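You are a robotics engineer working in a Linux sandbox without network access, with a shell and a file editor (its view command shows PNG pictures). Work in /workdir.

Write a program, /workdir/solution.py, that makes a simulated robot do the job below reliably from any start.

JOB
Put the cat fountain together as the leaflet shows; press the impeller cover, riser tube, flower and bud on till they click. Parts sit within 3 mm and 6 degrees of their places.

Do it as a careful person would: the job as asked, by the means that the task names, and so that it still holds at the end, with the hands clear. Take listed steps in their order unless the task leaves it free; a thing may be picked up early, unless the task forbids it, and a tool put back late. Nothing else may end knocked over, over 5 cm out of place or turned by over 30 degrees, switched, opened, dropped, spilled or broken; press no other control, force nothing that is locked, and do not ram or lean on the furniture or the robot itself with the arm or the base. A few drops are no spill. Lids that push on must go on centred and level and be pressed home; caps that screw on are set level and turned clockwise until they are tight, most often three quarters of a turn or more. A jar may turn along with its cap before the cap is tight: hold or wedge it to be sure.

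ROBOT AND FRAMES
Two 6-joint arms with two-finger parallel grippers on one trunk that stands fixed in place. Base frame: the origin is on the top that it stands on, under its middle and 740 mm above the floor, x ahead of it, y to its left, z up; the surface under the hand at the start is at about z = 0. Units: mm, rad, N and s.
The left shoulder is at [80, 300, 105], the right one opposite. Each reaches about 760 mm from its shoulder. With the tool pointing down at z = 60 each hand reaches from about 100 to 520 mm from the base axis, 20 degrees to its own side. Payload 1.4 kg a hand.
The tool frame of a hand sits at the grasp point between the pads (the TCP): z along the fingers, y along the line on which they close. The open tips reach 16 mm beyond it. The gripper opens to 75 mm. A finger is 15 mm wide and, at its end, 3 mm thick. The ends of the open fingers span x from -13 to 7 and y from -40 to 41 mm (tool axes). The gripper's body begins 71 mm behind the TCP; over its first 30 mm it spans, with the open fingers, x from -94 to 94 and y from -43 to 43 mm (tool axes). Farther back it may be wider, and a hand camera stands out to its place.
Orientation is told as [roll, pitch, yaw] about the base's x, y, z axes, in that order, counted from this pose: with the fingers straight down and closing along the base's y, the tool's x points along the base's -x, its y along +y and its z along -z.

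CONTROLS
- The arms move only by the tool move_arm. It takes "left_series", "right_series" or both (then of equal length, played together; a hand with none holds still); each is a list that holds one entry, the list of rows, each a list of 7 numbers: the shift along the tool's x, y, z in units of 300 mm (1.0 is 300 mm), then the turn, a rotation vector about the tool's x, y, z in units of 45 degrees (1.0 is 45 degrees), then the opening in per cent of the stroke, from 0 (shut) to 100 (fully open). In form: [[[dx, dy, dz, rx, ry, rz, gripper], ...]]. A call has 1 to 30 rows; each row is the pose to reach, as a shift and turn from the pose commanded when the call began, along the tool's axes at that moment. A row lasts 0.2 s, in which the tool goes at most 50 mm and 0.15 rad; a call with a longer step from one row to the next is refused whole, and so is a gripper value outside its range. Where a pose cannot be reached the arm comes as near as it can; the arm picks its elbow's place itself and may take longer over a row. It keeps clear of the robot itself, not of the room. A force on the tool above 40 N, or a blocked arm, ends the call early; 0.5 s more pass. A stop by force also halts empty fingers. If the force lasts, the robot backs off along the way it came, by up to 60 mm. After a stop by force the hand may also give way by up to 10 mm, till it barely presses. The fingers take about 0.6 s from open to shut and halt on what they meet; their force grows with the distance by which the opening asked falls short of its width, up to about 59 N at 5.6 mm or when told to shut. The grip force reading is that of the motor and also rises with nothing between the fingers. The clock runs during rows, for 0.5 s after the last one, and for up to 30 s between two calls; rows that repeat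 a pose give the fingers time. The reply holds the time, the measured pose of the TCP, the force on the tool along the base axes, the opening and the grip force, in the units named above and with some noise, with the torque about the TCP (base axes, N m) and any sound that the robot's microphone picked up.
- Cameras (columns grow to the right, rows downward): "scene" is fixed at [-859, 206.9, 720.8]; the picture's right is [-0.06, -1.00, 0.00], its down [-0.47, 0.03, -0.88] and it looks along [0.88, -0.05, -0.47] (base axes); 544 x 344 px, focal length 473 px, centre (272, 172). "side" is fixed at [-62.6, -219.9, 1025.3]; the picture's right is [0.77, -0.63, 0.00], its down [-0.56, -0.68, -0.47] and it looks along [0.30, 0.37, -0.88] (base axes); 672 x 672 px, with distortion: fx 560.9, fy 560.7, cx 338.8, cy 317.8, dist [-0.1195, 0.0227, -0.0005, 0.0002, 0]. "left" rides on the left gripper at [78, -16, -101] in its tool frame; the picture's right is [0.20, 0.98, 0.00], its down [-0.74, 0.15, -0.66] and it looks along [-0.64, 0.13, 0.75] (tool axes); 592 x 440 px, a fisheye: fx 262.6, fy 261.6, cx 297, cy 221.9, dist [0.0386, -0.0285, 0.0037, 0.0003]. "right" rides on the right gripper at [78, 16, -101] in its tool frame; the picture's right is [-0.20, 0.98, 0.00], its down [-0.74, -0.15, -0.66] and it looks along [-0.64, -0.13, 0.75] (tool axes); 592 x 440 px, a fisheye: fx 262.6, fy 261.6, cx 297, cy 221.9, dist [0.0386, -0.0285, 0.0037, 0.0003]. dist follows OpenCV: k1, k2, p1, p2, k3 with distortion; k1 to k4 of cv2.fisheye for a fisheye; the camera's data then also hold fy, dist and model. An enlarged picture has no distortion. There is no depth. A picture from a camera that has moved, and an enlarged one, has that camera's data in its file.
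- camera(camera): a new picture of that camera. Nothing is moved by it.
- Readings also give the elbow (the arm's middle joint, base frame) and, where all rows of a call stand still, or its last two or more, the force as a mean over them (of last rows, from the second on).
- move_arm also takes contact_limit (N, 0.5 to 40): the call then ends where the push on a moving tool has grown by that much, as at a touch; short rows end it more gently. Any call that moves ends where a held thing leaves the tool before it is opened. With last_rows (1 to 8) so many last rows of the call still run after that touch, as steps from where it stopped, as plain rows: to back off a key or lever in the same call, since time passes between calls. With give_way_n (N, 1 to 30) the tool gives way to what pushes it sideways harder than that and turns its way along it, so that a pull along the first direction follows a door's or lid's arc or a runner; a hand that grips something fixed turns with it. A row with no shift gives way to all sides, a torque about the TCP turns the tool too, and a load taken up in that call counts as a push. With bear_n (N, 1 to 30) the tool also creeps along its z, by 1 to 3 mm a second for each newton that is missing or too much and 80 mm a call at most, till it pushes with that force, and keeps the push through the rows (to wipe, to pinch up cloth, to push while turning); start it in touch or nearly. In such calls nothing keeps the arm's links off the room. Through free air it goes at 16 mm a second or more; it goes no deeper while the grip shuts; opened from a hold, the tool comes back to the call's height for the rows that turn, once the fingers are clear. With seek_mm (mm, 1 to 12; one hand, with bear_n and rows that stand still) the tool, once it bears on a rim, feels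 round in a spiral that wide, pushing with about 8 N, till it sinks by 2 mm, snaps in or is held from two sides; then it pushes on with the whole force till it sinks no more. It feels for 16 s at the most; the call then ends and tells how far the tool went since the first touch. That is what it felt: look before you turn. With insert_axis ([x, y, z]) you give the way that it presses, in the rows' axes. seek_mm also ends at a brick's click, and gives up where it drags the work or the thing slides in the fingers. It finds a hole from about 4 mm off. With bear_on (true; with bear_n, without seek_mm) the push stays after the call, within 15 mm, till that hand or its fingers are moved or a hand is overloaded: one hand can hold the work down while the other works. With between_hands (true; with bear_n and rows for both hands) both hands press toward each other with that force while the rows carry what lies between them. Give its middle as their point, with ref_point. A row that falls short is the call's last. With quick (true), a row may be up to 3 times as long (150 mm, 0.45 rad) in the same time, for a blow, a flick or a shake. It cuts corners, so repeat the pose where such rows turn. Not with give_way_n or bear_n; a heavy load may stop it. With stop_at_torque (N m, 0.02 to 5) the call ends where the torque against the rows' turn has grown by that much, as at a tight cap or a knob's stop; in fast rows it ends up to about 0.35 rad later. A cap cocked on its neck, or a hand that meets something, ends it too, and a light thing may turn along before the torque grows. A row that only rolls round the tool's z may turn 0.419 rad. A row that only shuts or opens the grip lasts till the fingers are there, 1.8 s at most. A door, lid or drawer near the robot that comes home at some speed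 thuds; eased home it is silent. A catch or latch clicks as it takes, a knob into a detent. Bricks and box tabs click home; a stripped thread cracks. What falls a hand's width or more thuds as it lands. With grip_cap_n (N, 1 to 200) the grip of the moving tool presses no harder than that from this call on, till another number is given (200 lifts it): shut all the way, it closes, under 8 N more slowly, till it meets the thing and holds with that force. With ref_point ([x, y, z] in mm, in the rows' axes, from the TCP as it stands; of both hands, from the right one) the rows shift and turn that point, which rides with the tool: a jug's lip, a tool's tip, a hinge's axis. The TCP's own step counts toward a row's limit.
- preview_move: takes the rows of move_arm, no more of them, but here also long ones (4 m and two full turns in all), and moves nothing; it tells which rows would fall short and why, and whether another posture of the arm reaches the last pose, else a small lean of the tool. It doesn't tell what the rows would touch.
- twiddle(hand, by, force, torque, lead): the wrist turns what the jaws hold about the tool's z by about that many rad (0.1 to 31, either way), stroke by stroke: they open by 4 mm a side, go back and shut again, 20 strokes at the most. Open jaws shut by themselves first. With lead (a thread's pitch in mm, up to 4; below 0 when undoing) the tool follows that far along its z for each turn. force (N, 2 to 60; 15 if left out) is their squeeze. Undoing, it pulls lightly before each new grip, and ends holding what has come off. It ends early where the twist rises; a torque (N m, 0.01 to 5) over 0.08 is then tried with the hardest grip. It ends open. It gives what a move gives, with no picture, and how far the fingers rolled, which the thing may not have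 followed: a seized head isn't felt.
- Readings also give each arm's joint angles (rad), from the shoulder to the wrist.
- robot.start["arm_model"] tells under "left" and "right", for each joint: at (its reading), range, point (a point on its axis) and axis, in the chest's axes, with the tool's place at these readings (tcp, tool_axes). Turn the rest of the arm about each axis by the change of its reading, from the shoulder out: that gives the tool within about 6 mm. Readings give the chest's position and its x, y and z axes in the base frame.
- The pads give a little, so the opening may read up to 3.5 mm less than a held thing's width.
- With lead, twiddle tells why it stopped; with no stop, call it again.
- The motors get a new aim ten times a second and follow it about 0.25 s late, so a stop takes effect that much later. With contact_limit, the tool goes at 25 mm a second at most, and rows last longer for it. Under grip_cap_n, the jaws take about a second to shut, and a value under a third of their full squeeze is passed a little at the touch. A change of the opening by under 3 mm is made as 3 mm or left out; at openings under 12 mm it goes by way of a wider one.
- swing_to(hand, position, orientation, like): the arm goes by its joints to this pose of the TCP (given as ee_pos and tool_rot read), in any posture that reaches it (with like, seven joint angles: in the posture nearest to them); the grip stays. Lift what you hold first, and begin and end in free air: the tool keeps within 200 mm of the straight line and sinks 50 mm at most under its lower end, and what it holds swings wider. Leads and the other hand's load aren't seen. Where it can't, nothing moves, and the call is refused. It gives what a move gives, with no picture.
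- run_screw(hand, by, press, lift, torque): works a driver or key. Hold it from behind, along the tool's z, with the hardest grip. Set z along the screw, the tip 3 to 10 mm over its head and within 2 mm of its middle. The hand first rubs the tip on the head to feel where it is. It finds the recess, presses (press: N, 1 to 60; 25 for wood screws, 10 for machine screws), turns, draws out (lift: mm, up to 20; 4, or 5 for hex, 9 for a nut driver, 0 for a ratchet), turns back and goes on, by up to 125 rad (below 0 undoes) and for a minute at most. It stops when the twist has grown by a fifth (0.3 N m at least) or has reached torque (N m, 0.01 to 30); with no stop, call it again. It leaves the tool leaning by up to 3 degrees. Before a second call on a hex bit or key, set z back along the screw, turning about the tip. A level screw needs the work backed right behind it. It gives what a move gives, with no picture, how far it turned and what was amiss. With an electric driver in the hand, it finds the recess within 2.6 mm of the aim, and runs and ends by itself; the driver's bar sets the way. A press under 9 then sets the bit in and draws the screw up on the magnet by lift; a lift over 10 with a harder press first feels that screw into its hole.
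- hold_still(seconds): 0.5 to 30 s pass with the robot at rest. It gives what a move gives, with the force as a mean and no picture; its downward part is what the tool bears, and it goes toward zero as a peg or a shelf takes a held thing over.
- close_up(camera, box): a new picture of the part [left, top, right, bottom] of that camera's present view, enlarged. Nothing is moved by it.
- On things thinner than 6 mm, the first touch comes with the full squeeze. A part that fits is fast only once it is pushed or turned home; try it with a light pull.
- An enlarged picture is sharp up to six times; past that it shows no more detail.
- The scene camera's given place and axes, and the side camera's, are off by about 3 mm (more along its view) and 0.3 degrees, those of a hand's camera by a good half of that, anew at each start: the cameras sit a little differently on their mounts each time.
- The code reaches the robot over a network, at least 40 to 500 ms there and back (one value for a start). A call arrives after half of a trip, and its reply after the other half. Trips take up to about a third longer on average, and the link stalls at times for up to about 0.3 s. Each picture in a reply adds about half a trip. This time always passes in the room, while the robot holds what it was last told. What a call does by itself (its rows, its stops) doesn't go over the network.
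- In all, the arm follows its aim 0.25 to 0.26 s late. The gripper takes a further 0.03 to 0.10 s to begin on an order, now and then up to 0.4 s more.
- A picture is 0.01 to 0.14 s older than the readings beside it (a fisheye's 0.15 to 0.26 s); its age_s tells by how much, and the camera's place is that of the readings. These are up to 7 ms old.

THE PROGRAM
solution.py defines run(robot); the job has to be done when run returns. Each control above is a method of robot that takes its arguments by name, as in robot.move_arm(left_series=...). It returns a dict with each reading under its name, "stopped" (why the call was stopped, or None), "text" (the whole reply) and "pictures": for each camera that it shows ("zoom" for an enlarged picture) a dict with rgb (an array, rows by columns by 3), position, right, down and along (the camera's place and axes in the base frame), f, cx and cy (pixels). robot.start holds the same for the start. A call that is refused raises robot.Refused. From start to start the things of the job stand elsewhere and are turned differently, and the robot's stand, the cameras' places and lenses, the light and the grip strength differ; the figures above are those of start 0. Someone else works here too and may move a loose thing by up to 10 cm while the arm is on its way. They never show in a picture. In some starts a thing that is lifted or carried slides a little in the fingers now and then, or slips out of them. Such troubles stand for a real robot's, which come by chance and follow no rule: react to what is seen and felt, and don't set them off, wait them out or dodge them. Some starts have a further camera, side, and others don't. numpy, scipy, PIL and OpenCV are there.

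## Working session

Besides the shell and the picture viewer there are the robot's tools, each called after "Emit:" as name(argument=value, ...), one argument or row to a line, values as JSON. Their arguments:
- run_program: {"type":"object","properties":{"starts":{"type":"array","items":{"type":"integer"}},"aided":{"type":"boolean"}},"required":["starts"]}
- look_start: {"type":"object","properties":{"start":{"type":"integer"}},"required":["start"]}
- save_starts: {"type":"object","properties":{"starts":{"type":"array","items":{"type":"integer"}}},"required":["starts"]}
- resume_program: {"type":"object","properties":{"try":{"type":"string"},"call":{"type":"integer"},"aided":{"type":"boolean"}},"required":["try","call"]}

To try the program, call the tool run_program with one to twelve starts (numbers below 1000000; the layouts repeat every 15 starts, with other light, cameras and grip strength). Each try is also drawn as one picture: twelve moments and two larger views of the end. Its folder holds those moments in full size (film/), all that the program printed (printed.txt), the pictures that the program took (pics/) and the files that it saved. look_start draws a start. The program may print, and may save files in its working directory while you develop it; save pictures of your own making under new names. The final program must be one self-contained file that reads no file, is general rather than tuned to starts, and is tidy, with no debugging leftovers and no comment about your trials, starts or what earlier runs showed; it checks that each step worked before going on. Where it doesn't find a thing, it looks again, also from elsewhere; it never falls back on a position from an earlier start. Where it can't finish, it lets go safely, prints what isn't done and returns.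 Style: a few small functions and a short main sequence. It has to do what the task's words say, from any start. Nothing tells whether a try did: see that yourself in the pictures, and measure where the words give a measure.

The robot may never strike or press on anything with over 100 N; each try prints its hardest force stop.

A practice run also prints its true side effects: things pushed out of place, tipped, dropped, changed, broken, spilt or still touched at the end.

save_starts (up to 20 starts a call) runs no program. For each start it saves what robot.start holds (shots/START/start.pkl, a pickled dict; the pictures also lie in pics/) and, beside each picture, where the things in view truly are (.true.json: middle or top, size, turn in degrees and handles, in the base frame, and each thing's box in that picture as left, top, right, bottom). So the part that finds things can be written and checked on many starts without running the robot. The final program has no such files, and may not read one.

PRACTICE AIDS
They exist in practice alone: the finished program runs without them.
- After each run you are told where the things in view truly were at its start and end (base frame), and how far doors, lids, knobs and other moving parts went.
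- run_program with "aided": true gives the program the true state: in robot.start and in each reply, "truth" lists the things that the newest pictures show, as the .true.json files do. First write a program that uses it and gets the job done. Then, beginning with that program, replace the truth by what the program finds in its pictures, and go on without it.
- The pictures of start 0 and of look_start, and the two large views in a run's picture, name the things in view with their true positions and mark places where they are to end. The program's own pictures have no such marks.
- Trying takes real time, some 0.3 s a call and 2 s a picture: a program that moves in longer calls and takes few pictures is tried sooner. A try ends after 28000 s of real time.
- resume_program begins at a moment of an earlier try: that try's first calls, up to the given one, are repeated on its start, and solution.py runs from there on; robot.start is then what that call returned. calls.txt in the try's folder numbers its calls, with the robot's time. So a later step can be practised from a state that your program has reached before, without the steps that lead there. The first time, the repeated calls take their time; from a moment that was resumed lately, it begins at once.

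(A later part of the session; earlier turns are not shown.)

```bash
cd /workdir && cat src/a_base.py src/b_arm.py
```

```text
"""Puts the cat fountain together, guided by the two hand cameras.

Poses are 4 x 4 matrices in mm. A part's frame lies in the middle of its underside. A hand's frame lies at its TCP,
with z up along the wrist, y along the closing line and the camera on the side of -x.
"""
import collections
import contextlib
import copy
import itertools

import cv2
import numpy as np
from numpy.linalg import inv, norm
from scipy.spatial.distance import cdist
from scipy.spatial.transform import Rotation


class Trouble(Exception):
    """A step did not work."""


# ---------------------------------------------------------------- geometry

UP = np.array([0, 0, 1.0])


def pose(shift=(0, 0, 0), turn=(0, 0, 0)):
    T = np.eye(4)
    T[:3, :3], T[:3, 3] = cv2.Rodrigues(np.array(turn, float))[0], shift
    return T


def place(x=0, y=0, z=0, yaw=0):
    return pose((x, y, z), (0, 0, yaw))


def twist(T):
    return np.r_[T[:3, 3], Rotation.from_matrix(T[:3, :3]).as_rotvec()]


def apply(T, points):
    return points @ T[:3, :3].T + T[:3, 3]


def unit(v):
    return v / (norm(v, axis=-1, keepdims=True) + 1e-12)


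def yaw_of(T):
    return np.arctan2(T[1, 0] - T[0, 1], T[0, 0] + T[1, 1])


def lean_of(T):
    return np.degrees(np.arccos(np.clip(T[2, 2], -1, 1)))


def grid(*axes):
    return np.stack(np.meshgrid(*axes, indexing='ij'), -1).reshape(-1, len(axes)).astype(float)


# ---------------------------------------------------------------- the arms

AXES = np.eye(3)[[2, 1, 1, 1, 0, 2]]
LINKS = np.array([[20, 0, 105], [0, 0, 264], [245, 0, 60], [0, 0, -74], [0, 0, 0], [-44, 0, -166.25]])
LIMITS = np.array([[-2.58, -1.536, -1.536, -3.107, -1.536, -2.06], [2.58, 2.06, 1.483, -0.035, 1.536, 2.06]])
STRAIGHT = -1.33                                                   # the elbow's angle at full stretch
MASSES = np.array([0, 1.2, 0.85, 0.46, 0.35, 0.35])                # kg, in the middle of each link
SAG = np.radians([0, 0.05, 0.07, 0.3, 1.35, 0]) * 1e-3             # rad for each N mm about a joint
PLAY = np.radians([0.15, 0, 0, 0, 0, 0])                           # between motor and link
STIFFNESS = np.array([80, 80, 80, 10, 10, 10]) * 1e3               # N mm for each rad
FRICTION = np.array([6, 6, 6, 8, 11, 10]) * 1e-3                   # rad by which a moving joint trails its aim without load
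KICK = np.array([7, 19, 17, 8, 9, 8]) * 1e-3                       # rad more by which one row's aim must lead to stir a joint
ERRORS = np.array([(0, 0.7), (0, 0.7), (0.5, 0.9), (-0.1, 0.2), (-0.9, 0.3), (0, 0.1),   # mean and spread (mm, degrees) of:
                   (0, 0.4), (0.3, 0.4), (-0.5, 0.4), (0.5, 2.5), (0, 1.5), (0, 2.5),    # first place of the TCP, lean of the
                   *[(0, 1.8)] * 3, *[(0, 0.17)] * 3])                                   # foot, joints, mount of the camera
FINGER = [(-16, 6, 3), (-8, 13, 4), (0, 20, 5), (12, 32, 9), (24, 44, 14), (36, 60, 19), (54, 95, 24), (66, 95, 25),
          (82, 95, 25)]                                            # z, far edge, thickness


def chain(q):
    """The hand's pose and the joints' places and axes, in the frame of the arm's foot."""
    T, points, axes = np.eye(4), [np.zeros(3)], []
    for axis, link, angle in zip(AXES, LINKS, q):
        T = T @ pose(turn=axis * angle)
        T[:3, 3] = apply(T, link)
        points.append(T[:3, 3])
        axes.append(T[:3, :3] @ axis)
    return T, np.array(points), np.array(axes)


def angles(T):
    """The inverse of chain; not a number where the pose lies too far off."""
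    wrist = apply(T, -LINKS[5])
    swing = np.arctan2(wrist[1], wrist[0])
    R = place(yaw=-swing) @ T
    pitch = np.arctan2(R[0, 2], R[2, 2])
    x, z = np.hypot(*wrist[:2]) - 20 + 74 * np.sin(pitch), wrist[2] - 105 + 74 * np.cos(pitch)
    cosine = (264 ** 2 + x * x + z * z - LINKS[2] @ LINKS[2]) / (528 * np.hypot(x, z))
    upper = np.arctan2(x, z) - (np.arccos(cosine) if cosine < 1 else np.nan)
    fore = np.arctan2(60, 245) - np.arctan2(z - 264 * np.cos(upper), x - 264 * np.sin(upper))
    return np.array([swing, upper, fore - upper, pitch - fore, -np.arcsin(R[1, 2]), np.arctan2(R[1, 0], R[1, 1])])


def weight(q, load=0):
    """The torque about each joint of the arm's own weight and of a load (N) in its hand."""
    _, points, axes = chain(q)
    levers = np.cross(np.vstack([(points[1:] + points[:-1]) / 2, points[-1]]) - points[:-1, None], axes[:, None])[..., 2]
    return np.triu(levers) @ [*(9.81 * MASSES), load]


def sag(q):
    return SAG * weight(q)


def friction(q, load=0):
    return FRICTION + 0.18 * abs(weight(q, load)) / STIFFNESS


def between(a, b, pace=1):
    """Postures from a to b, so close that one row gets from each to the next."""
    count = 1
    while True:
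        steps = np.diff([chain(q)[0] for q in np.linspace(a, b, count + 1)], axis=0)
        size = max(norm(steps[:, :3, 3], axis=1).max() / 46, norm(steps[:, :3, :3], axis=(1, 2)).max() / 0.198) / pace
        if size < 1:
            return list(np.linspace(a, b, count + 1)[1:])
        count = int(count * size) + 1


def finger_points(opening, side):
    return np.array([(x, side * (opening / 2 + y), z) for z, edge, thick in FINGER
                     for x in np.linspace(-6, edge, 2 + edge // 12) for y in (0, thick)])


class Arm:
    """One arm: what it reads, what it was last told, and how far its readings are from the truth."""

    def __init__(self, robot, name):
        self.robot, self.name, self.side = robot, name, 1 if name == 'left' else -1
        self.foot, self.mirror = place(60, 300 * self.side), np.array([self.side, 1, 1, 1, self.side, self.side])
        self.lead, self.kick = np.zeros((2, 6)), KICK
        self.grip, self.load, self.grasp, self.held = 75, None, None, None
        self.other, self.parked, self.wood, self.failures = None, None, None, []
        self.trailing, self.clicked = np.zeros(6), False
        self.read(robot.start)
        self.aim = self.first = self.trailing = self.q
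        self.told_mount = inv(self.foot @ chain(self.q)[0]) @ camera_pose(self.lens())
        self.correct(np.zeros(len(ERRORS)))

    def correct(self, sizes):
        """Takes on these errors, each given in units of its usual spread."""
        e = (ERRORS[:, 0] + ERRORS[:, 1] * sizes).reshape(6, 3)
        self.offsets, self.mount = np.radians(e[2:4].ravel()), self.told_mount @ pose(e[4], np.radians(e[5]))
        self.base = self.foot @ pose(turn=np.radians(e[1]))
        self.base[:3, 3] += e[0] + (self.foot @ chain(self.first)[0] - self.hand(self.links(self.first)))[:3, 3]

    def read(self, reply):
        turn = Rotation.from_euler('xyz', reply[self.name + '_tool_rot']).as_rotvec()
        joints = np.array(reply[self.name + '_joint angles'])[[0, 1, 3, 4, 5, 6]] - np.radians([0, 0, 90, 90, 90, 0])
        joints *= [-self.side, 1, 1, 1, self.side, self.side]
        finer = angles(inv(self.foot) @ pose(reply[self.name + '_ee_pos'], turn))
        self.q = 0.7 * finer + 0.3 * joints if np.all(abs(finer - joints) < 0.008) else joints
        self.trailing = np.clip(self.trailing, self.q - PLAY, self.q + PLAY)
        self.opening, self.reply = reply[self.name + '_opening'], reply
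        self.clicked = self.clicked or 'snap' in reply['text'] or 'click' in reply['text']
        if self.load:
            self.load.pose = self.hand() @ self.held

    def links(self, q=None):
        """The angles of the links for these motor angles, or as they stand now."""
        return self.trailing + sag(self.q) if q is None else q + sag(q)

    def hand(self, links=None):
        """The true pose of the hand."""
        return self.base @ chain((self.links() if links is None else links) + self.offsets)[0]

    def solve(self, T, margin=0.03):
        """The motor angles that truly bring the hand to T, or None."""
        q = angles(inv(self.base) @ T) - self.offsets
        return q - sag(q) if np.all(q > LIMITS[0] + margin) and np.all(q < LIMITS[1] - margin) else None

    def hand_balls(self, opening):
        """Balls (x, y, z, radius) that fill the hand, in its own frame."""
        groups = [(finger_points(opening, 1), 0), (finger_points(opening, -1), 0), (grid((4, 32, 60, 86), (-33, 0, 33), [72]), 11),
                  (grid([44], [0], (105, 135, 166)), 32), (grid((-45, -5), [-8 * self.side], [125]), 20),
                  (apply(self.mount, grid((-16, 0, 16), (-16, 16), (-29, 3))), 0)]
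        return np.vstack([np.c_[points, radius + 3 * (points[:, 2] > 5)] for points, radius in groups])

    def arm_balls(self, q):
        """Balls that fill the arm from the shoulder to the wrist."""
        _, points, axes = chain(q + self.offsets)
        middles = [*np.linspace(points[1], points[2], 25)[[3, 5, 8, 12, 16, 20, 24]], *np.linspace(points[2], points[3], 7)[1:]]
        return np.c_[apply(self.base, np.array([*middles, points[4] + 60 * axes[4]])), [42] * 13 + [48]]

    def series(self, path, opening):
        """The rows that lead from the aim through these postures."""
        origin, scale = inv(chain(self.aim)[0]), np.array([-300, 300, -300, -np.pi / 4, np.pi / 4, -np.pi / 4])
        return {self.name + '_series': [[[*map(float, twist(origin @ chain(q)[0]) / scale), float(opening / 0.75)] for q in path]]}

    def allows(self, q, opening):
        """Whether the robot, which keeps well clear of itself, takes this posture with a little to spare."""
        T = chain(q)[0]
        if norm(apply(T, self.hand_balls(opening)[:, :3])[:, :2], axis=1).min() > 115:
            return True
        path = [*np.linspace(self.aim, [q[0], *PARK[1:]], 5)[1:], angles(pose(-4 * unit(T[:3, 3])) @ T)]
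        return 'no clear posture' not in self.robot.preview_move(**self.series(path, opening))['text']

    def swing(self, q):
        """A move by the joints, after which the arm's aim is known exactly."""
        T = self.foot @ chain(q)[0]
        self.read(self.robot.swing_to(hand=self.name, position=T[:3, 3].tolist(),
                                      orientation=Rotation.from_matrix(T[:3, :3]).as_euler('xyz').tolist()))
        self.aim = q

    def send(self, aims, **options):
        """Plays the aims as rows, with more rows between those that lie far apart."""
        while aims:
            aims = [q for a, b in zip([self.aim, *aims], aims) for q in between(a, b)]
            rows, aims = aims[:30], aims[30:]
            self.read(self.robot.move_arm(**self.series(rows, self.grip), **options))
            self.aim = self.q if self.reply['stopped'] else rows[-1]
            if self.load and ('left the tool' in self.reply['text'] or self.opening < 0.3 * self.grasp.width):
                part, self.load = self.load, None
                raise Trouble('the %s slipped out of the fingers' % part.kind)
            if self.reply['stopped']:
                raise Trouble(self.reply['stopped'])
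            if 'out of reach' in self.reply['text']:
                self.swing(self.calm(self.q))
                if norm((chain(self.q)[0] - chain(rows[-1])[0])[:3, 3]) > 40:
                    raise Trouble('the %s arm falls short' % self.name)

    def follow(self, path, force=0):
        """Goes through these motor angles, with each joint's aim ahead by what its friction takes."""
        path = np.array([self.q, *path])
        steps = np.diff(path, axis=0)
        ways = np.clip(steps / 0.0007, -1, 1)
        leads = ways * ([friction(q, self.burden()) for q in path[1:]] + (self.lead[1] - self.lead[0]) / 2)
        aims = leads + [self.calm(q, push) for q, push in zip(path, np.linspace(0, force, len(path)))][1:]
        self.send([self.calm(self.q) + 0.8 * leads[0], *aims, *[aims[-1]] * (3 if abs(steps[-1]).max() > 0.04 else 1)])
        if not force:
            moved = (self.q - path[max(len(path) - 4, 0)]) * ways[-1] > 0.0015
            for j in np.flatnonzero(abs(ways[-1]) == 1):
                k, short = int(ways[-1, j] > 0), path[-1, j] - self.q[j]
                self.lead[k, j] += np.clip(short, -0.006, 0.006) * (0.25 if moved[j] else 0.3)

    def fingers(self, opening, **options):
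        self.grip = opening
        self.send([self.aim] * 2, **options)

    def line(self, goal, step=20, start=None):
        """Motor angles along the straight way from here, or from the start, to the goal."""
        start = self.hand() if start is None else start
        way = twist(inv(start) @ goal)
        shares = np.linspace(0, 1, 2 + int(max(norm(way[:3]), 200 * norm(way[3:])) / step))[1:]
        path = [self.solve(start @ pose(*(way * s).reshape(2, 3)), 0) for s in shares]
        if path[-1] is None:
            raise Trouble('the %s arm does not reach' % self.name)
        return [q for q in path if q is not None]

    def lines(self, goals, step):
        """Motor angles along the straight ways from here to one goal after the other."""
        return [q for start, goal in zip([self.hand(), *goals], goals) for q in self.line(goal, step, start)]

    def levers(self, point):
        """How the point moves, and how the hand turns about the vertical, with each joint."""
        _, points, axes = chain(self.links() + self.offsets)
        axes = axes @ self.base[:3, :3].T
        return np.vstack([np.cross(axes, point - apply(self.base, points[:-1])).T, axes[:, 2]])

    def burden(self):
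        return WEIGHTS.get(self.load.kind, 0.2) if self.load else 0

    def calm(self, q, force=0):
        """The aim at which the joints stay at q without their friction, while the hand presses down with this force."""
        return q + self.lead.mean(0) + (weight(q, force) - weight(q, self.burden() + 0.3)) / STIFFNESS

    def rest(self):
        """Brings the aim back to where the joints are, so that their friction holds them."""
        self.send([self.calm(self.q)])

    def holding(self, T):
        """The hand's pose with its load at T."""
        return T @ inv(self.held)

    def lacking(self, goal, tip, twisted, coarse=np.inf):
        """The joints' turns that bring the tip (a point of the hand) to where it lies at the goal.

        Foot and elbow cannot make fine steps; they take part only if they are off by more than coarse.
        """
        T, turns = self.hand(), (self.line(goal)[-1] - self.q) * [1, 0, 1, 0, 0, 0]
        miss, levers = np.r_[apply(goal, tip) - apply(T, tip), yaw_of(goal @ inv(T))], self.levers(apply(T, tip))
        turns *= abs(turns) * [1, 1, min(self.q[2] - STRAIGHT, 1), 1, 1, 1] > coarse
        joints = [1, 3, 4, 5][:3 + (abs(miss[3]) > twisted)]
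        turns[joints] = np.linalg.solve(levers[:len(joints), joints], (miss - levers @ turns)[:len(joints)])
        return turns, levers

    def nudge(self, goal, tip, within, twisted=0.1, spare=0):
        """Brings the tip to the goal by short kicks, which friction turns into fine steps.

        With spare it stays about that far above, from where the shoulder alone takes it to the goal.
        """
        self.rest()
        for count in range(24):
            if norm(apply(goal, tip) - apply(self.hand(), tip)) > 25 - 0.7 * count:
                raise Trouble('the %s hand is held up by something' % self.name)
            wanted, levers = self.lacking(goal, tip, twisted, 0.01 * max(2 * within, 1) * (1 + count))
            wanted[1] += spare / levers[2, 1]
            limits = np.array([0, max(spare / 2, 0.8, 1.5 * within), 0, within, within, 0]) * (1 + count / 12)
            wanted = np.clip(wanted, -0.04, 0.04) * (abs(wanted) * norm(levers[:3], axis=0) > limits)
            if not wanted.any():
                break
            ways, target = np.sign(wanted), self.q + wanted
            calm = self.calm(target) + (ways == 0) * np.clip(self.aim - self.calm(target), -0.006, 0.006)
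            pulse = calm + ways * (friction(self.q, self.burden()) + self.kick) + np.clip(wanted, -0.01, 0.01) - self.aim
            self.send([self.aim + pulse / max(norm(levers[:3] @ pulse) / 42, 1), calm])
            short = np.clip(ways * (target - self.q) / (abs(wanted) + 0.001), -1, 1)
            self.kick = np.clip(self.kick + 0.28 * KICK * short, 0.1 * KICK, 2.6 * KICK)

    def stir(self, goal, tip, size, twisted=0.1, force=2):
        """Lets the shoulder bear down past the goal; with a size, where it is, as the wrist aims ever wider about."""
        wanted, levers = self.lacking(goal, tip, twisted)
        wanted[1] = wanted[1] * (size == 0) - (1 if size else 3) / levers[2, 1] + friction(self.q)[1]
        centre = self.calm(self.q + wanted, force if size else force / 3)
        sway = [np.sin(2 * np.pi * k / np.array([1, 1, 1, 3.1, 4.4, 5.7]))
                * (friction(self.q) + 0.001 + size / 200 * min(k / 16, (23 - k) / 3)) for k in range(24 if size else 0)]
        self.send([*np.linspace(self.aim, centre, 3 if size else 6)[1:], *(centre + step for step in sway), centre])

    def lens(self):
        return self.robot.start['pictures'][self.name]

    def look(self, point=None, radius=0):
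        """A picture: the whole view, or a close-up of what lies within the radius of the point."""
        if point is None:
            return View(self, self.robot.camera(camera=self.name)['pictures'][self.name])
        lens, middle = self.lens(), apply(inv(self.hand() @ self.mount), point)
        spots = pixels(lens, middle + radius * unit(grid(*[(-1, 0, 1)] * 3)))
        size = np.array(lens['rgb'].shape[1::-1])
        half = np.clip(np.ptp(spots, axis=0).max() / 2, 40, 170)
        centre = np.clip((spots.min(0) + spots.max(0)) / 2, half, size - half)
        box = [int(v) for v in (*(centre - half), *(centre + half))]
        return View(self, self.robot.close_up(camera=self.name, box=box)['pictures']['zoom'])


# ---------------------------------------------------------------- pictures

def camera_pose(picture):
    axes = np.array([picture['right'], picture['down'], picture['along']]).T
    return pose(picture['position'], Rotation.from_matrix(axes).as_rotvec())


def bend(lens, angle):
    return np.polyval([*lens['dist'][::-1], 1], angle ** 2)


def pixels(lens, points):
    """Where points of the camera's frame show in its picture."""
    if lens.get('model') == 'fisheye':
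        angle = np.arctan2(norm(points[..., :2], axis=-1), points[..., 2])[..., None]
        flat = unit(points[..., :2]) * angle * bend(lens, np.minimum(angle, 1.6))
    else:
        flat = points[..., :2] / np.maximum(points[..., 2:], 1e-3)
    return flat * [lens['f'], lens.get('fy', lens['f'])] + [lens['cx'] - 0.5, lens['cy'] - 0.5]


def framed(lens, points, margin):
    """Which points of the camera's frame lie that many pixels within its picture."""
    spots = pixels(lens, points)
    return np.all((spots > margin) & (spots < np.array(lens['rgb'].shape[1::-1]) - 1 - margin), axis=-1)


def rays(lens, spots):
    """The inverse of pixels, for a fisheye."""
    flat = (spots + 0.5 - [lens['cx'], lens['cy']]) / [lens['f'], lens['fy']]
    angle = radius = norm(flat, axis=1, keepdims=True)
    for _ in range(6):
        angle = radius / bend(lens, angle)
    return np.c_[unit(flat) * np.sin(angle), np.cos(angle)]


def sample(image, spots):
    """The image's values at these pixels."""
    flat = spots.reshape(-1, 2).astype(np.float32)
    rows = np.pad(flat, ((0, 1000 - len(flat) % 1000), (0, 0))).reshape(-1, 1000, 2)
    values = cv2.remap(image, rows, None, cv2.INTER_LINEAR, borderMode=cv2.BORDER_REPLICATE)
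    return values.reshape(-1, *image.shape[2:])[:len(flat)].reshape(spots.shape[:-1] + image.shape[2:])


class View:
    """A hand camera's picture with the posture that it was taken in."""

    def __init__(self, arm, picture):
        change = angles(inv(arm.foot) @ camera_pose(picture) @ inv(arm.told_mount)) - arm.q
        self.arm, self.lens, self.rgb = arm, picture, picture['rgb']
        self.links = arm.links() + (0.45 * change if np.all(abs(change) < 0.01) else 0)
        self.pose, self.mount, self.opening, self.lines = arm.hand(self.links) @ arm.mount, arm.mount, arm.opening, None
        self.clear = cv2.circle(np.zeros((800, 800), np.uint8), (400, 400), 370, 1, -1)
        body = grid((-8, 95), (-66, 66), (58, 130))
        for block in (body, *(finger_points(arm.opening, side) for side in (1, -1))):
            corners = apply(inv(arm.mount), block)
            cv2.fillConvexPoly(self.clear, cv2.convexHull(np.int32(400 + 200 * corners[:, :2] / corners[:, 2:])), 0)
        self.clear = cv2.erode(self.clear, np.ones((7, 7)))

    def tones(self, blur):
        return cv2.GaussianBlur(np.sqrt(self.rgb.astype(np.float32) + 8), (0, 0), blur)

    def grain(self):
        """Thin lines where the picture has edges, holding the cosine and sine of twice their direction."""
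        if self.lines is None:
            down, right = np.gradient(self.tones(1), axis=(0, 1))
            field = np.dstack([(down ** 2 - right ** 2).sum(2), -2 * (down * right).sum(2)])
            self.lines = field / (cv2.dilate(norm(field, axis=2), np.ones((5, 5))) + 0.015)[..., None]
        return self.lines

    def project(self, points):
        return pixels(self.lens, apply(inv(self.pose), points))

    def shows(self, points):
        """Which of the points lie in the picture and not behind the gripper."""
        local = apply(inv(self.pose), points)
        in_jaws = np.all(abs(apply(self.mount, local)) < (25, self.opening / 2 - 1, 50), axis=-1)
        beside = sample(self.clear, 400 + 200 * local[..., :2] / np.maximum(local[..., 2:], 1e-3)) > 0
        return framed(self.lens, local, 3) & (in_jaws | beside)
```

```bash
cd /workdir && cat src/c_parts.py src/d_see.py src/f_find.py
```

```text
# ---------------------------------------------------------------- the parts

def slab(length, width, corner, low, high, wall=0, x=0, y=0, yaw=0, dome=0):
    """An upright prism with rounded corners, hollow if it has a wall. One without height is a marking."""
    return [(x, y, yaw, length / 2 - corner, width / 2 - corner, corner, low, high, wall or np.inf, dome)]


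def disc(radius, low, high, inner=0, x=0, dome=0):
    return slab(2 * radius, 2 * radius, radius, low, high, inner and radius - inner, x, dome=dome)


def around(count, shape, centre=0, phase=0):
    """Copies of the shape, evenly spaced round a point on the x axis."""
    return [(*apply(place(centre, yaw=turn), np.array([x, y, 0]))[:2], yaw + turn, *rest)
            for x, y, yaw, *rest in shape for turn in (np.arange(count) + phase) * 2 * np.pi / count]


def sieve(z):
    return around(2, disc(1.8, z, z, x=54) + around(6, disc(1.8, z, z, x=9), 54) + around(12, disc(1.8, z, z, x=18), 54))


SHAPES = {
    'basin': slab(190, 150, 29.5, 0, 96, 4) + slab(182, 142, 25.5, 0, 8)
    + around(2, slab(6, 87, 0, 8, 66.5, x=88) + slab(37, 6, 0, 8, 66.5, y=68))
    + around(2, slab(3, 50, 0, 8, 16, x=39.4) + slab(29, 3, 0, 8, 16, x=26.4, y=23.5) + slab(29, 3, 0, 8, 16, x=26.4, y=-23.5), -21),
    'pump': slab(74, 42, 5.2, 0, 30) + disc(11.9, 30, 35.4, 7.2, x=-15) + disc(6, 30, 42.1, x=21) + disc(3.9, 44.1, 44.1, x=21),
    'impeller': disc(6.7, 1, 17.3) + disc(9.8, 17.3, 19.4) + disc(3, 19.4, 28) + around(3, slab(19.55, 1.5, 0, 19.4, 28)),
    'cover': disc(16, 0, 18.7) + disc(15.5, 18.7, 20.6) + around(6, disc(1.4, 20.8, 20.8, x=5)) + around(12, disc(1.4, 20.8, 20.8, x=10.5)),
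    'sleeve': disc(23.5, 0.5, 23.5, 16.7),
    'tube': disc(9, 0, 94, 6.3),
    'deck': slab(179, 139, 24, 0, 4) + disc(16, 4, 22, 9.6) + around(2, disc(27.7, 4, 9, 25.5, x=54)) + sieve(4.2),
    'filter': disc(24.4, 0, 15.5) + disc(21, 16.2, 16.2) + disc(5.2, 16.3, 16.3),
    'dish': slab(192, 152, 30, 9.1, 16, 2) + slab(194, 154, 31, 6, 9.1) + disc(15.7, 9.1, 25, 10) + sieve(9.2)
    + slab(180, 140, 25, 0, 6, 3),
    'flower': disc(13, 0, 15) + disc(16, 15, 19) + around(8, disc(9.5, 15, 19, x=17.5), phase=0.5)
    + disc(6, 19, 27) + disc(4.4, 29, 29),
    'bud': disc(11.5, 0, 18, dome=8.5) + disc(11.4, 7, 7),
    'leaflet': slab(282, 1, 0, 0, 420, x=-48, y=132.5, yaw=1.221) + slab(282, 1, 0, 0, 420, x=48, y=132.5, yaw=-1.221),
    'stand': slab(130, 60, 0, 0, 5.5) + disc(10, 5.5, 12.5, 7.2, x=-32) + disc(5, 5.5, 24, x=32),
}
WEIGHTS = {'pump': 1.5, 'deck': 1.3, 'dish': 1.9}                     # N; the other parts weigh next to nothing
SPIN = {'impeller': 25, 'cover': 25, 'flower': 20, 'tube': 0}         # degrees by which the pattern on a round part may be off
TURNS = {'pump': 1, 'deck': 2, 'dish': 2, 'basin': 1, 'stand': 1}     # how many ways round a part fits; the others are round
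TIPPED = {'impeller': 78, 'cover': 90, 'sleeve': 90, 'tube': 90, 'filter': 90, 'flower': 47, 'bud': 90}   # degrees, when toppled


def depth(shape, points):
    """How far the points lie outside the shape."""
    px, py, pz = np.moveaxis(points, -1, 0)[..., None]
    x, y, yaw, a, b, r, low, high, wall, dome = shape[shape[:, 7] > shape[:, 6]].T
    u = abs((px - x) * np.cos(yaw) + (py - y) * np.sin(yaw)) - a
    v = abs((py - y) * np.cos(yaw) - (px - x) * np.sin(yaw)) - b
    side = np.hypot(np.maximum(u, 0), np.maximum(v, 0)) + np.minimum(np.maximum(u, v), 0) - r
    u, v = np.maximum(side, -side - wall), np.maximum(low - pz, pz - high + dome)
    return (np.hypot(np.maximum(u, 0), np.maximum(v, 0)) + np.minimum(np.maximum(u, v), 0)).min(-1)


def rim(a, b, r, count):
    """Points round a rounded rectangle, each with the way out."""
    for k in range(count):
        out, then = (np.array([np.cos(t), np.sin(t), 0]) for t in (k + np.array([0.5, 1.5])) * 2 * np.pi / count)
        corner, run = np.sign(out) * [a, b, 0], (np.sign(then) - np.sign(out)) * [a, b, 0]
        if r or count > 40:
            yield corner + r * out, out
        for share in np.linspace(0, 1, int(1.6 * norm(run) ** 0.5) + 2)[1:-1] if count <= 40 else ():
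            yield corner + r * unit(out + then) + share * run, unit(out + then)


def outline(shape):
    """Points on a shape's sharp edges, with their direction, and on its sides, with the way that these face."""
    found, none = [], np.zeros(3)
    for x, y, yaw, a, b, r, low, high, wall, dome in shape:
        own = []
        for radius, sign in [(r, 1), (r - wall, -1)][:1 + (wall < np.inf)]:
            for p, out in rim(a, b, radius, 4 * int(np.clip(radius, 1, 10))):
                for z, inward in {high: -1, low: 1}.items() if not dome else [(low, 1)]:
                    own.append((p + z * UP, np.cross(UP, out), none, sign * out + inward * UP))
        for p, out in rim(a, b, r, 48):
            own += [(p + z * UP, none, out, out) for z in np.linspace(low, high - dome, int(1.6 * (high - low) ** 0.5))[1:-1]]
            own += [(p * np.cos(t) + (high - dome + dome * np.sin(t)) * UP, none,
                     unit(dome * np.cos(t) * out + r * np.sin(t) * UP), out) for t in np.arange(0.04, 1.5, 0.07) if dome]
        found += list(apply(place(yaw=yaw), np.array(own)) + [(x, y, 0), none, none, none])
    points, along, facing, beside = np.array(found).transpose(1, 0, 2)
    bare = depth(shape, points + 0.3 * beside) > 0
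    return points[bare], along[bare], facing[bare]


class Part:
    """A thing in the room: its shape and where it is."""

    def __init__(self, kind, T, shape=None):
        self.kind, self.pose, self.shape = kind, T, np.array(shape or SHAPES[kind], float)
        self.outline = outline(self.shape)
        self.height = self.shape[:, 7].max()
        self.radius = norm(self.outline[0] - self.height / 2 * UP, axis=1).max()

    def at(self, T):
        twin = copy.copy(self)
        twin.pose = T
        return twin

    def middle(self):
        return apply(self.pose, self.height / 2 * UP)

    def points(self):
        return apply(self.pose, self.outline[0])

    def top(self):
        return self.points()[:, 2].max()

    def resting(self, angle):
        """Its pose on the table when it is tipped by that many degrees, with its middle over the origin."""
        T = pose(turn=(np.radians(angle), 0, 0)) @ place(z=-self.height / 2)
        return place(z=-self.at(T).points()[:, 2].min()) @ T if angle else place()

    def doubt(self, far, lean=0.4, spin=None):
        """How it may be off, if it has slid that far on what it rests on: a spread and its frame."""
        x, y, z = self.pose[2, :3]
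        spin = SPIN.get(self.kind, 0.5 * max(far, 3)) if spin is None else spin
        if abs(z) > 0.8:
            return (far, far, min(far, 1.7), lean, lean, spin), self.pose
        spread = (5, 2, 15, 0.3, 2, 0.3) if self.kind == 'leaflet' else (far, 1.7, far, 2, 1.5 * far, spin)
        return spread, self.pose @ place(z=self.height / 2, yaw=np.arctan2(-x, y))

    def joined(self, others):
        """One part made of this one and the upright others."""
        shape = list(self.shape)
        for other in others:
            T = inv(self.pose) @ other.pose
            shape += [(*apply(T, np.array([x, y, 0]))[:2], yaw + yaw_of(T), a, b, r, low + T[2, 3], high + T[2, 3], wall, dome)
                      for x, y, yaw, a, b, r, low, high, wall, dome in other.shape]
        return Part(self.kind, self.pose, shape)


def distance(parts, points, most=60):
    """How far each point lies from the nearest of the parts."""
    least = np.full(points.shape[:-1], float(most))
    for part in parts:
        near = norm(points - part.middle(), axis=-1) < part.radius + most
        if near.any():
            least[near] = np.minimum(least[near], depth(part.shape, apply(inv(part.pose), points[near])))
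    return least


def in_sight(parts, points, eye):
    """Which of the points no part hides from the eye."""
    gone, free = np.full(len(points), 0.7), np.ones(len(points), bool)
    way, length = unit(eye - points), norm(eye - points, axis=1)
    for _ in range(70):
        on = np.flatnonzero(free & (gone < length))
        if not len(on):
            break
        gap = distance(parts, points[on] + way[on] * gone[on, None])
        free[on], gone[on] = gap > -0.08, gone[on] + np.maximum(gap, np.minimum(1 + 0.04 * gone[on], 2.8))
    return free


# ---------------------------------------------------------------- measuring

# Shares of a spread within which a fit seeks, one after the other till it is content.
SEARCHES = [(1,) * 6, (0.3,) * 6, (0.3,) * 5 + (1,), (1, 1, 1, 0.3, 0.3, 0.3), (0.3,) * 4 + (1, 0.3), (0.3, 0.3, 0.3, 0.5, 0.5, 1)]


def edges_in(view, part, parts):
    """The part's edge points that the view shows, and their directions, in the part's frame."""
    points, along, facing = part.outline
    sight = unit(apply(inv(part.pose), view.pose[:3, 3]) - points)
    keep = np.flatnonzero(abs((facing * sight).sum(1)) <= np.where(facing[:, 2] > 0, 0.04, 0.066 * norm(sight[:, :2], axis=1)))
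    keep = keep[view.shows(apply(part.pose, points[keep]))]
    keep = keep[in_sight(parts, apply(part.pose, points[keep]), view.pose[:3, 3])]
    return points[keep], (along + np.cross(facing, sight))[keep]


def trace(view, part, parts, reach):
    """Seeks up to reach mm across each of the part's edges for the four strongest steps in colour.

    Returns how each edge point moves with the part's pose, the steps' offsets (mm) and weights, and a pixel's size.
    """
    points, along = edges_in(view, part, parts)
    spots = view.project(apply(part.pose, points))
    along = unit(view.project(apply(part.pose, points + 0.01 * along)) - spots)
    across = along[:, ::-1] * [1, -1]
    slope = np.stack([((view.project(apply(part.pose, points + 0.01 * e)) - spots) * across).sum(1) for e in np.eye(3)], 1)
    pixel, slope = 0.01 / norm(slope, axis=1), unit(slope)
    step = np.maximum(reach / 30 / pixel, 0.4)[:, None]
    image = view.tones(0.6 * max(np.median([*step.flat, 1]), 1.2))
    line = spots[:, None] + (step * np.arange(-32, 33))[..., None] * across[:, None]
    colour = sum(sample(image, line + k * (np.maximum(step, 1) * along)[:, None]) for k in (-1.5, 0, 1.5)) / 3
    change = norm(colour[:, 2:] - colour[:, :-2], axis=2)
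    before, here, after = change[:, :-2], change[:, 1:-1], change[:, 2:]
    offset = (np.arange(-30, 31) + 0.5 * (after - before) / np.maximum(2 * here - before - after, 1e-6)) * step
    weight = here ** 2 / (here ** 2 + 0.2 ** 2) * (here > before) * (here >= after) * (abs(offset) < reach / pixel[:, None] + 2)
    best = np.argsort(-weight, axis=1)[:, :4]
    return (np.c_[slope, np.cross(points, slope)], np.take_along_axis(offset, best, 1) * pixel[:, None],
            np.take_along_axis(weight, best, 1), pixel)


def likeness(part, view, parts, moves, blur):
    """For each of the moves of the part (twists in its frame), how well the view's edges run along its own."""
    points, along = edges_in(view, part, parts)
    points, along = points[::1 + len(points) // 250], along[::1 + len(points) // 250]
    turns = Rotation.from_rotvec(moves[:, 3:]).as_matrix().transpose(0, 2, 1)
    spots, ahead = (view.project(apply(part.pose, p @ turns + moves[:, None, :3])) for p in (points, points + 0.01 * along))
    size = max(blur * view.lens['f'] / norm(part.middle() - view.pose[:3, 3]), 0.7)
    grain = sample(cv2.GaussianBlur(view.grain(), (0, 0), size), spots) * size
    return ((grain @ [1, -1j]) * (unit(ahead - spots) @ [1, 1j]) ** 2).real.sum(1)


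def settle(part, views, parts, start, basis, x):
    """Draws the part's edges onto the nearest in the views, from the pose start moved by basis @ x. Returns the share that is met."""
    part.pose = start @ pose(*(basis @ x).reshape(2, 3))
    for reach in (2.5, 1):
        slope, offset, weight, pixel = (np.concatenate(v) for v in zip(*(trace(v, part, parts, reach) for v in views)))
        if len(pixel) < 12:
            return 0
        slope = slope @ np.array([twist(inv(part.pose) @ start @ pose(*(basis @ (x + 1e-4 * e)).reshape(2, 3))) for e in np.eye(6)]).T * 1e4
        offset, width = offset + (slope @ x)[:, None], np.hypot(reach / 12, 0.6 * pixel)
        for blur in (4, 4, 3, 3, 2, 2, 2, 2, 3):
            share = weight / (1 + ((offset - (slope @ x)[:, None]) / (blur * width[:, None])) ** 2) ** 2
            target, trust = offset[np.arange(len(share)), share.argmax(1)], share.max(1) / width ** 2 / 6
            x = np.linalg.solve(slope.T * trust @ slope + np.eye(6), slope.T @ (trust * target))
        part.pose = start @ pose(*(basis @ x).reshape(2, 3))
    return share.max(1).mean()


def fit(part, views, parts, spread, frame, searches=SEARCHES[:1]):
    """Moves the part till its edges lie on those in the views. Returns the share of them that is found there.

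    spread tells how far it may be off: mm along and degrees about the axes of frame.
    """
    start, rng, parts = part.pose, np.random.default_rng(0), [part] + [p for p in parts if p is not part]
    F, found = inv(start) @ frame, (0, start)
    basis = np.array([twist(F @ pose(*(1e-4 * e).reshape(2, 3)) @ inv(F)) * 1e4
                      for e in np.diag(np.r_[spread[:3], np.radians(spread[3:])])]).T
    for scope in np.array(searches):
        doubt, best = max(*(scope * spread)[:3], np.radians(max((scope * spread)[3:5])) * part.radius), np.zeros((1, 6))
        part.pose = start
        for size in (1, 0.3, 0.1)[:2 + (doubt > 2.5)]:
            tries = best + size * scope * rng.normal(size=(1 + int(2000 / len(views) / len(best)), *best.shape))
            tries = np.vstack([best, tries.reshape(-1, 6)])
            score = sum(likeness(part, view, parts, tries @ basis.T, max(doubt * size / 3, 0.25)) for view in views)
            best = tries[np.argsort(score.max() * (tries ** 2).sum(1) / 100 - score)[:10]]
        share = settle(part, views, parts, start, basis, best[0])
        found = max(found, (share, part.pose), key=lambda pair: pair[0])
        if found[0] > 0.62:
            break
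    share, part.pose = found
    return share


def matches(views):
    """Features that two views share: the two views' numbers and the two rays, for each."""
    sift, features, found = cv2.SIFT_create(1200, contrastThreshold=0.02), [], []
    for view in views:
        keys, codes = sift.detectAndCompute(cv2.cvtColor(view.rgb, cv2.COLOR_RGB2GRAY), None)
        ways = rays(view.lens, np.array([key.pt for key in keys]) - 0.25)
        keep = view.shows(apply(view.pose, ways))
        features.append((ways[keep], np.sqrt(codes / codes.sum(1, keepdims=True))[keep]))
    for (i, (u, a)), (j, (v, b)) in itertools.combinations(enumerate(features), 2):
        if min(len(u), len(v)) < 8:
            continue
        alike = a @ b.T
        other, (second, first) = alike.argmax(1), 1 - np.sort(alike, 1)[:, -2:].T
        v = v[other]
        skew = np.cross(u @ views[i].pose[:3, :3].T, v @ views[j].pose[:3, :3].T) @ unit((views[i].pose - views[j].pose)[:3, 3])
        good = (first < 0.6 * second) & (alike.argmax(0)[other] == np.arange(len(u))) & (abs(skew) < 0.2)
        found += [(i, j, p, q) for p, q in zip(u[good], v[good])]
    return [np.array(column) for column in zip(*found)]


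def calibrate(arms, views):
    """Finds the arms' errors: those with which the rays to shared features meet."""
    i, j, u, v = matches(views)
    crowd = 1 + np.bincount(i * len(views) + j)[i * len(views) + j] / 15

    def misses(x):
        for arm, sizes in zip(arms, x.reshape(2, -1)):
            arm.correct(sizes)
        for view in views:
            view.pose = view.arm.hand(view.links) @ view.arm.mount
        C = np.array([view.pose for view in views])
        p, q, base = np.einsum('nab,nb->na', C[i, :3, :3], u), np.einsum('nab,nb->na', C[j, :3, :3], v), (C[i] - C[j])[:, :3, 3]
        return (np.cross(p, q) * base).sum(1) / np.hypot(norm(np.cross(base, p), axis=1), norm(np.cross(base, q), axis=1))

    x = np.zeros(36)
    for scale in np.r_[np.geomspace(0.08, 0.002, 22), [0.002] * 4]:
        miss = misses(x)
        slope = np.array([misses(x + 1e-4 * e) - miss for e in np.eye(36)]) * 1e4
        trust = 1 / (1 + (miss / scale) ** 2) ** 2 / scale ** 2 / crowd
        x -= np.linalg.solve(slope * trust @ slope.T + np.eye(36), slope @ (trust * miss) + x)
    return int((abs(misses(x)) < 0.003).sum())


# ---------------------------------------------------------------- finding

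# The logarithms of red to green, green to blue and green, less those of the table's wood.
WOOD, PALE, BLACK, BLUE, GREEN, YELLOW, SKY = range(7)
PALETTE = np.array([(0, 0, 0), (-0.22, -0.31, 0.35), (-0.22, -0.32, -0.75), (-0.68, -0.72, -0.1), (-0.58, 0.55, 0),
                    (-0.04, 0.75, 0.5), (-0.42, -0.4, 0.5)])
LOOKS = {'basin': (88, PALE), 'dish': (10, PALE, SKY, BLACK), 'deck': (3, PALE, SKY), 'tube': (50, GREEN), 'stand': (3, SKY),
         'pump': (17, BLACK), 'filter': (10, BLACK), 'flower': (17, PALE), 'sleeve': (17, BLUE), 'cover': (10, PALE),
         'bud': (10, YELLOW), 'impeller': (17, PALE), 'leaflet': (3, PALE)}     # the height at which each shows best; its colours


def tint(rgb):
    return np.log(rgb + 6.0) @ [[1, 0, 0], [-1, 1, 1], [0, -1, 0]]


def wood_tint(views):
    points = grid(np.arange(100, 500, 15), np.arange(-400, 400, 15), [0])
    tints = np.vstack([tint(sample(view.rgb, view.project(points[view.shows(points)]))) for view in views])
    return np.median(tints[tints[:, :2].sum(1) > 0.45], axis=0)


class Chart:
    """A map of the table: which colours the views show at each spot, at any height."""

    def __init__(self, views, low=(-120, -900), high=(930, 900), cell=3):
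        self.views, self.cell, self.layers = views, cell, {}
        self.area = np.dstack(np.meshgrid(*(np.arange(a, b, cell) for a, b in zip(low, high)), [0.0], indexing='ij'))
        scale = np.array([1, 0.7, 0.15])
        self.colours = [cdist((tint(view.rgb).reshape(-1, 3) - view.arm.wood) * scale, PALETTE * scale).argmin(1)
                        .reshape(view.rgb.shape[:2]) for view in views]
        wood = cv2.morphologyEx(np.uint8(self.layer(3)[..., WOOD] > 0.5), cv2.MORPH_OPEN, np.ones((7, 7)))
        border = max(cv2.findContours(wood, cv2.RETR_EXTERNAL, cv2.CHAIN_APPROX_SIMPLE)[0], key=cv2.contourArea)
        self.table = stamp(0 * wood, border[:, 0, ::-1])

    def layer(self, z):
        if z not in self.layers:
            points = self.area.reshape(-1, 3) + z * UP
            votes = np.zeros((len(points), len(PALETTE)), np.float32)
            for view, colours in zip(self.views, self.colours):
                shown = np.flatnonzero(view.shows(points))
                column, row = np.rint(view.project(points[shown])).astype(int).T
                votes[shown, colours[row, column]] += (norm(points[shown] - view.pose[:3, 3], axis=1) / 400) ** -3
            self.layers[z] = (votes / (votes.sum(1, keepdims=True) + 0.2)).reshape(*self.area.shape[:2], -1)
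        return self.layers[z]

    def spots(self):
        """Points before the robot that lie well within the table's edges."""
        inner = cv2.distanceTransform(self.table, cv2.DIST_L2, 3) * self.cell > 125
        points = self.area[::8, ::8][inner[::8, ::8]]
        return points[(points[:, 0] > 110) & (points[:, 0] < 560) & (abs(points[:, 1]) < 510)]

    def guesses(self, part, z, colours, others, count):
        """The likeliest poses of a part that rests as this one does: its colour within its outline, bare ground around."""
        layer, taken = self.layer(z), np.zeros(self.area.shape[:2], np.uint8)
        for thing in others:
            stamp(taken, (thing.points() - self.area[0, 0]) / self.cell)
        ground = layer[..., WOOD] + layer[..., SKY] * (part.kind == 'tube')
        bare = np.maximum(np.minimum(ground * 3, 1), taken)
        filled = self.table * (1 - bare) * np.minimum(layer[..., colours].sum(2) * 3, 1)
        size, band = int(part.radius / self.cell) + 8, np.ones((2 * round(8 / self.cell) + 1,) * 2)
        turns = [0] if part.kind not in TURNS and abs(part.pose[2, 2]) > 0.99 else np.arange(0, np.pi, max(6 / part.radius, 0.05))
        scores = []
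        for turn in turns:
            inside = stamp(np.zeros((2 * size + 1,) * 2, np.float32), apply(place(yaw=turn), part.points()) / self.cell + size)
            beside = cv2.dilate(inside, band) - inside
            scores.append(cv2.filter2D(filled, -1, inside / inside.sum()) ** 2 * cv2.filter2D(bare, -1, beside / beside.sum()) ** 3)
        score, turn = np.max(scores, 0), np.take(turns, np.argmax(scores, 0))
        for _ in range(count):
            best = np.unravel_index(score.argmax(), score.shape)
            yield score[best], place(*self.area[best], turn[best]) @ part.pose
            score[norm(self.area - self.area[best], axis=2) < part.radius] = -1


def stamp(image, points):
    return cv2.fillConvexPoly(image, cv2.convexHull(np.int32(points[:, 1::-1] * 16)), 1, shift=4)


def best_views(part, views, things, count):
    def worth(view):
        return len(edges_in(view, part, [part] + things)[0]) / norm(part.middle() - view.pose[:3, 3]) ** 2

    return sorted(views, key=worth)[-count:]


def find(model, chart, things, angles=(0,), inside=()):
    """The model at the pose that the chart and its views show best, tipped by one of the angles, or None."""
    best, kind = (0.02, None), model.kind
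    colours = list({colour for part in (model, *inside) for colour in LOOKS[part.kind][1:]})
    for angle in (90,) if kind == 'leaflet' else angles:
        rest = model.at(place(z=6 * (kind == 'tube' and not angle)) @ model.resting(angle))
        z = min(LOOKS[kind][0], 10 if angle else np.inf)
        for score, T in chart.guesses(rest, z, colours, things, 6):
            if score * 0.7 < best[0]:
                break
            views, pivot = best_views(model.at(T), chart.views, things, 4), T @ inv(rest.pose)
            for turn in (0, np.pi)[:1 + (TURNS.get(kind) == 1 or kind in TIPPED and angle > 0)]:
                part = model.at(pivot @ place(yaw=turn) @ rest.pose)
                share = fit(part, views, things, *part.doubt(5), [(1,) * 6, (2, 2, 1, 1, 1, 1)])
                worth = score * share ** 2 * (0.8 if angle else 1)
                if (share > SURE or kind == 'leaflet') and worth > best[0]:
                    best = worth, part
    return best[1]
```

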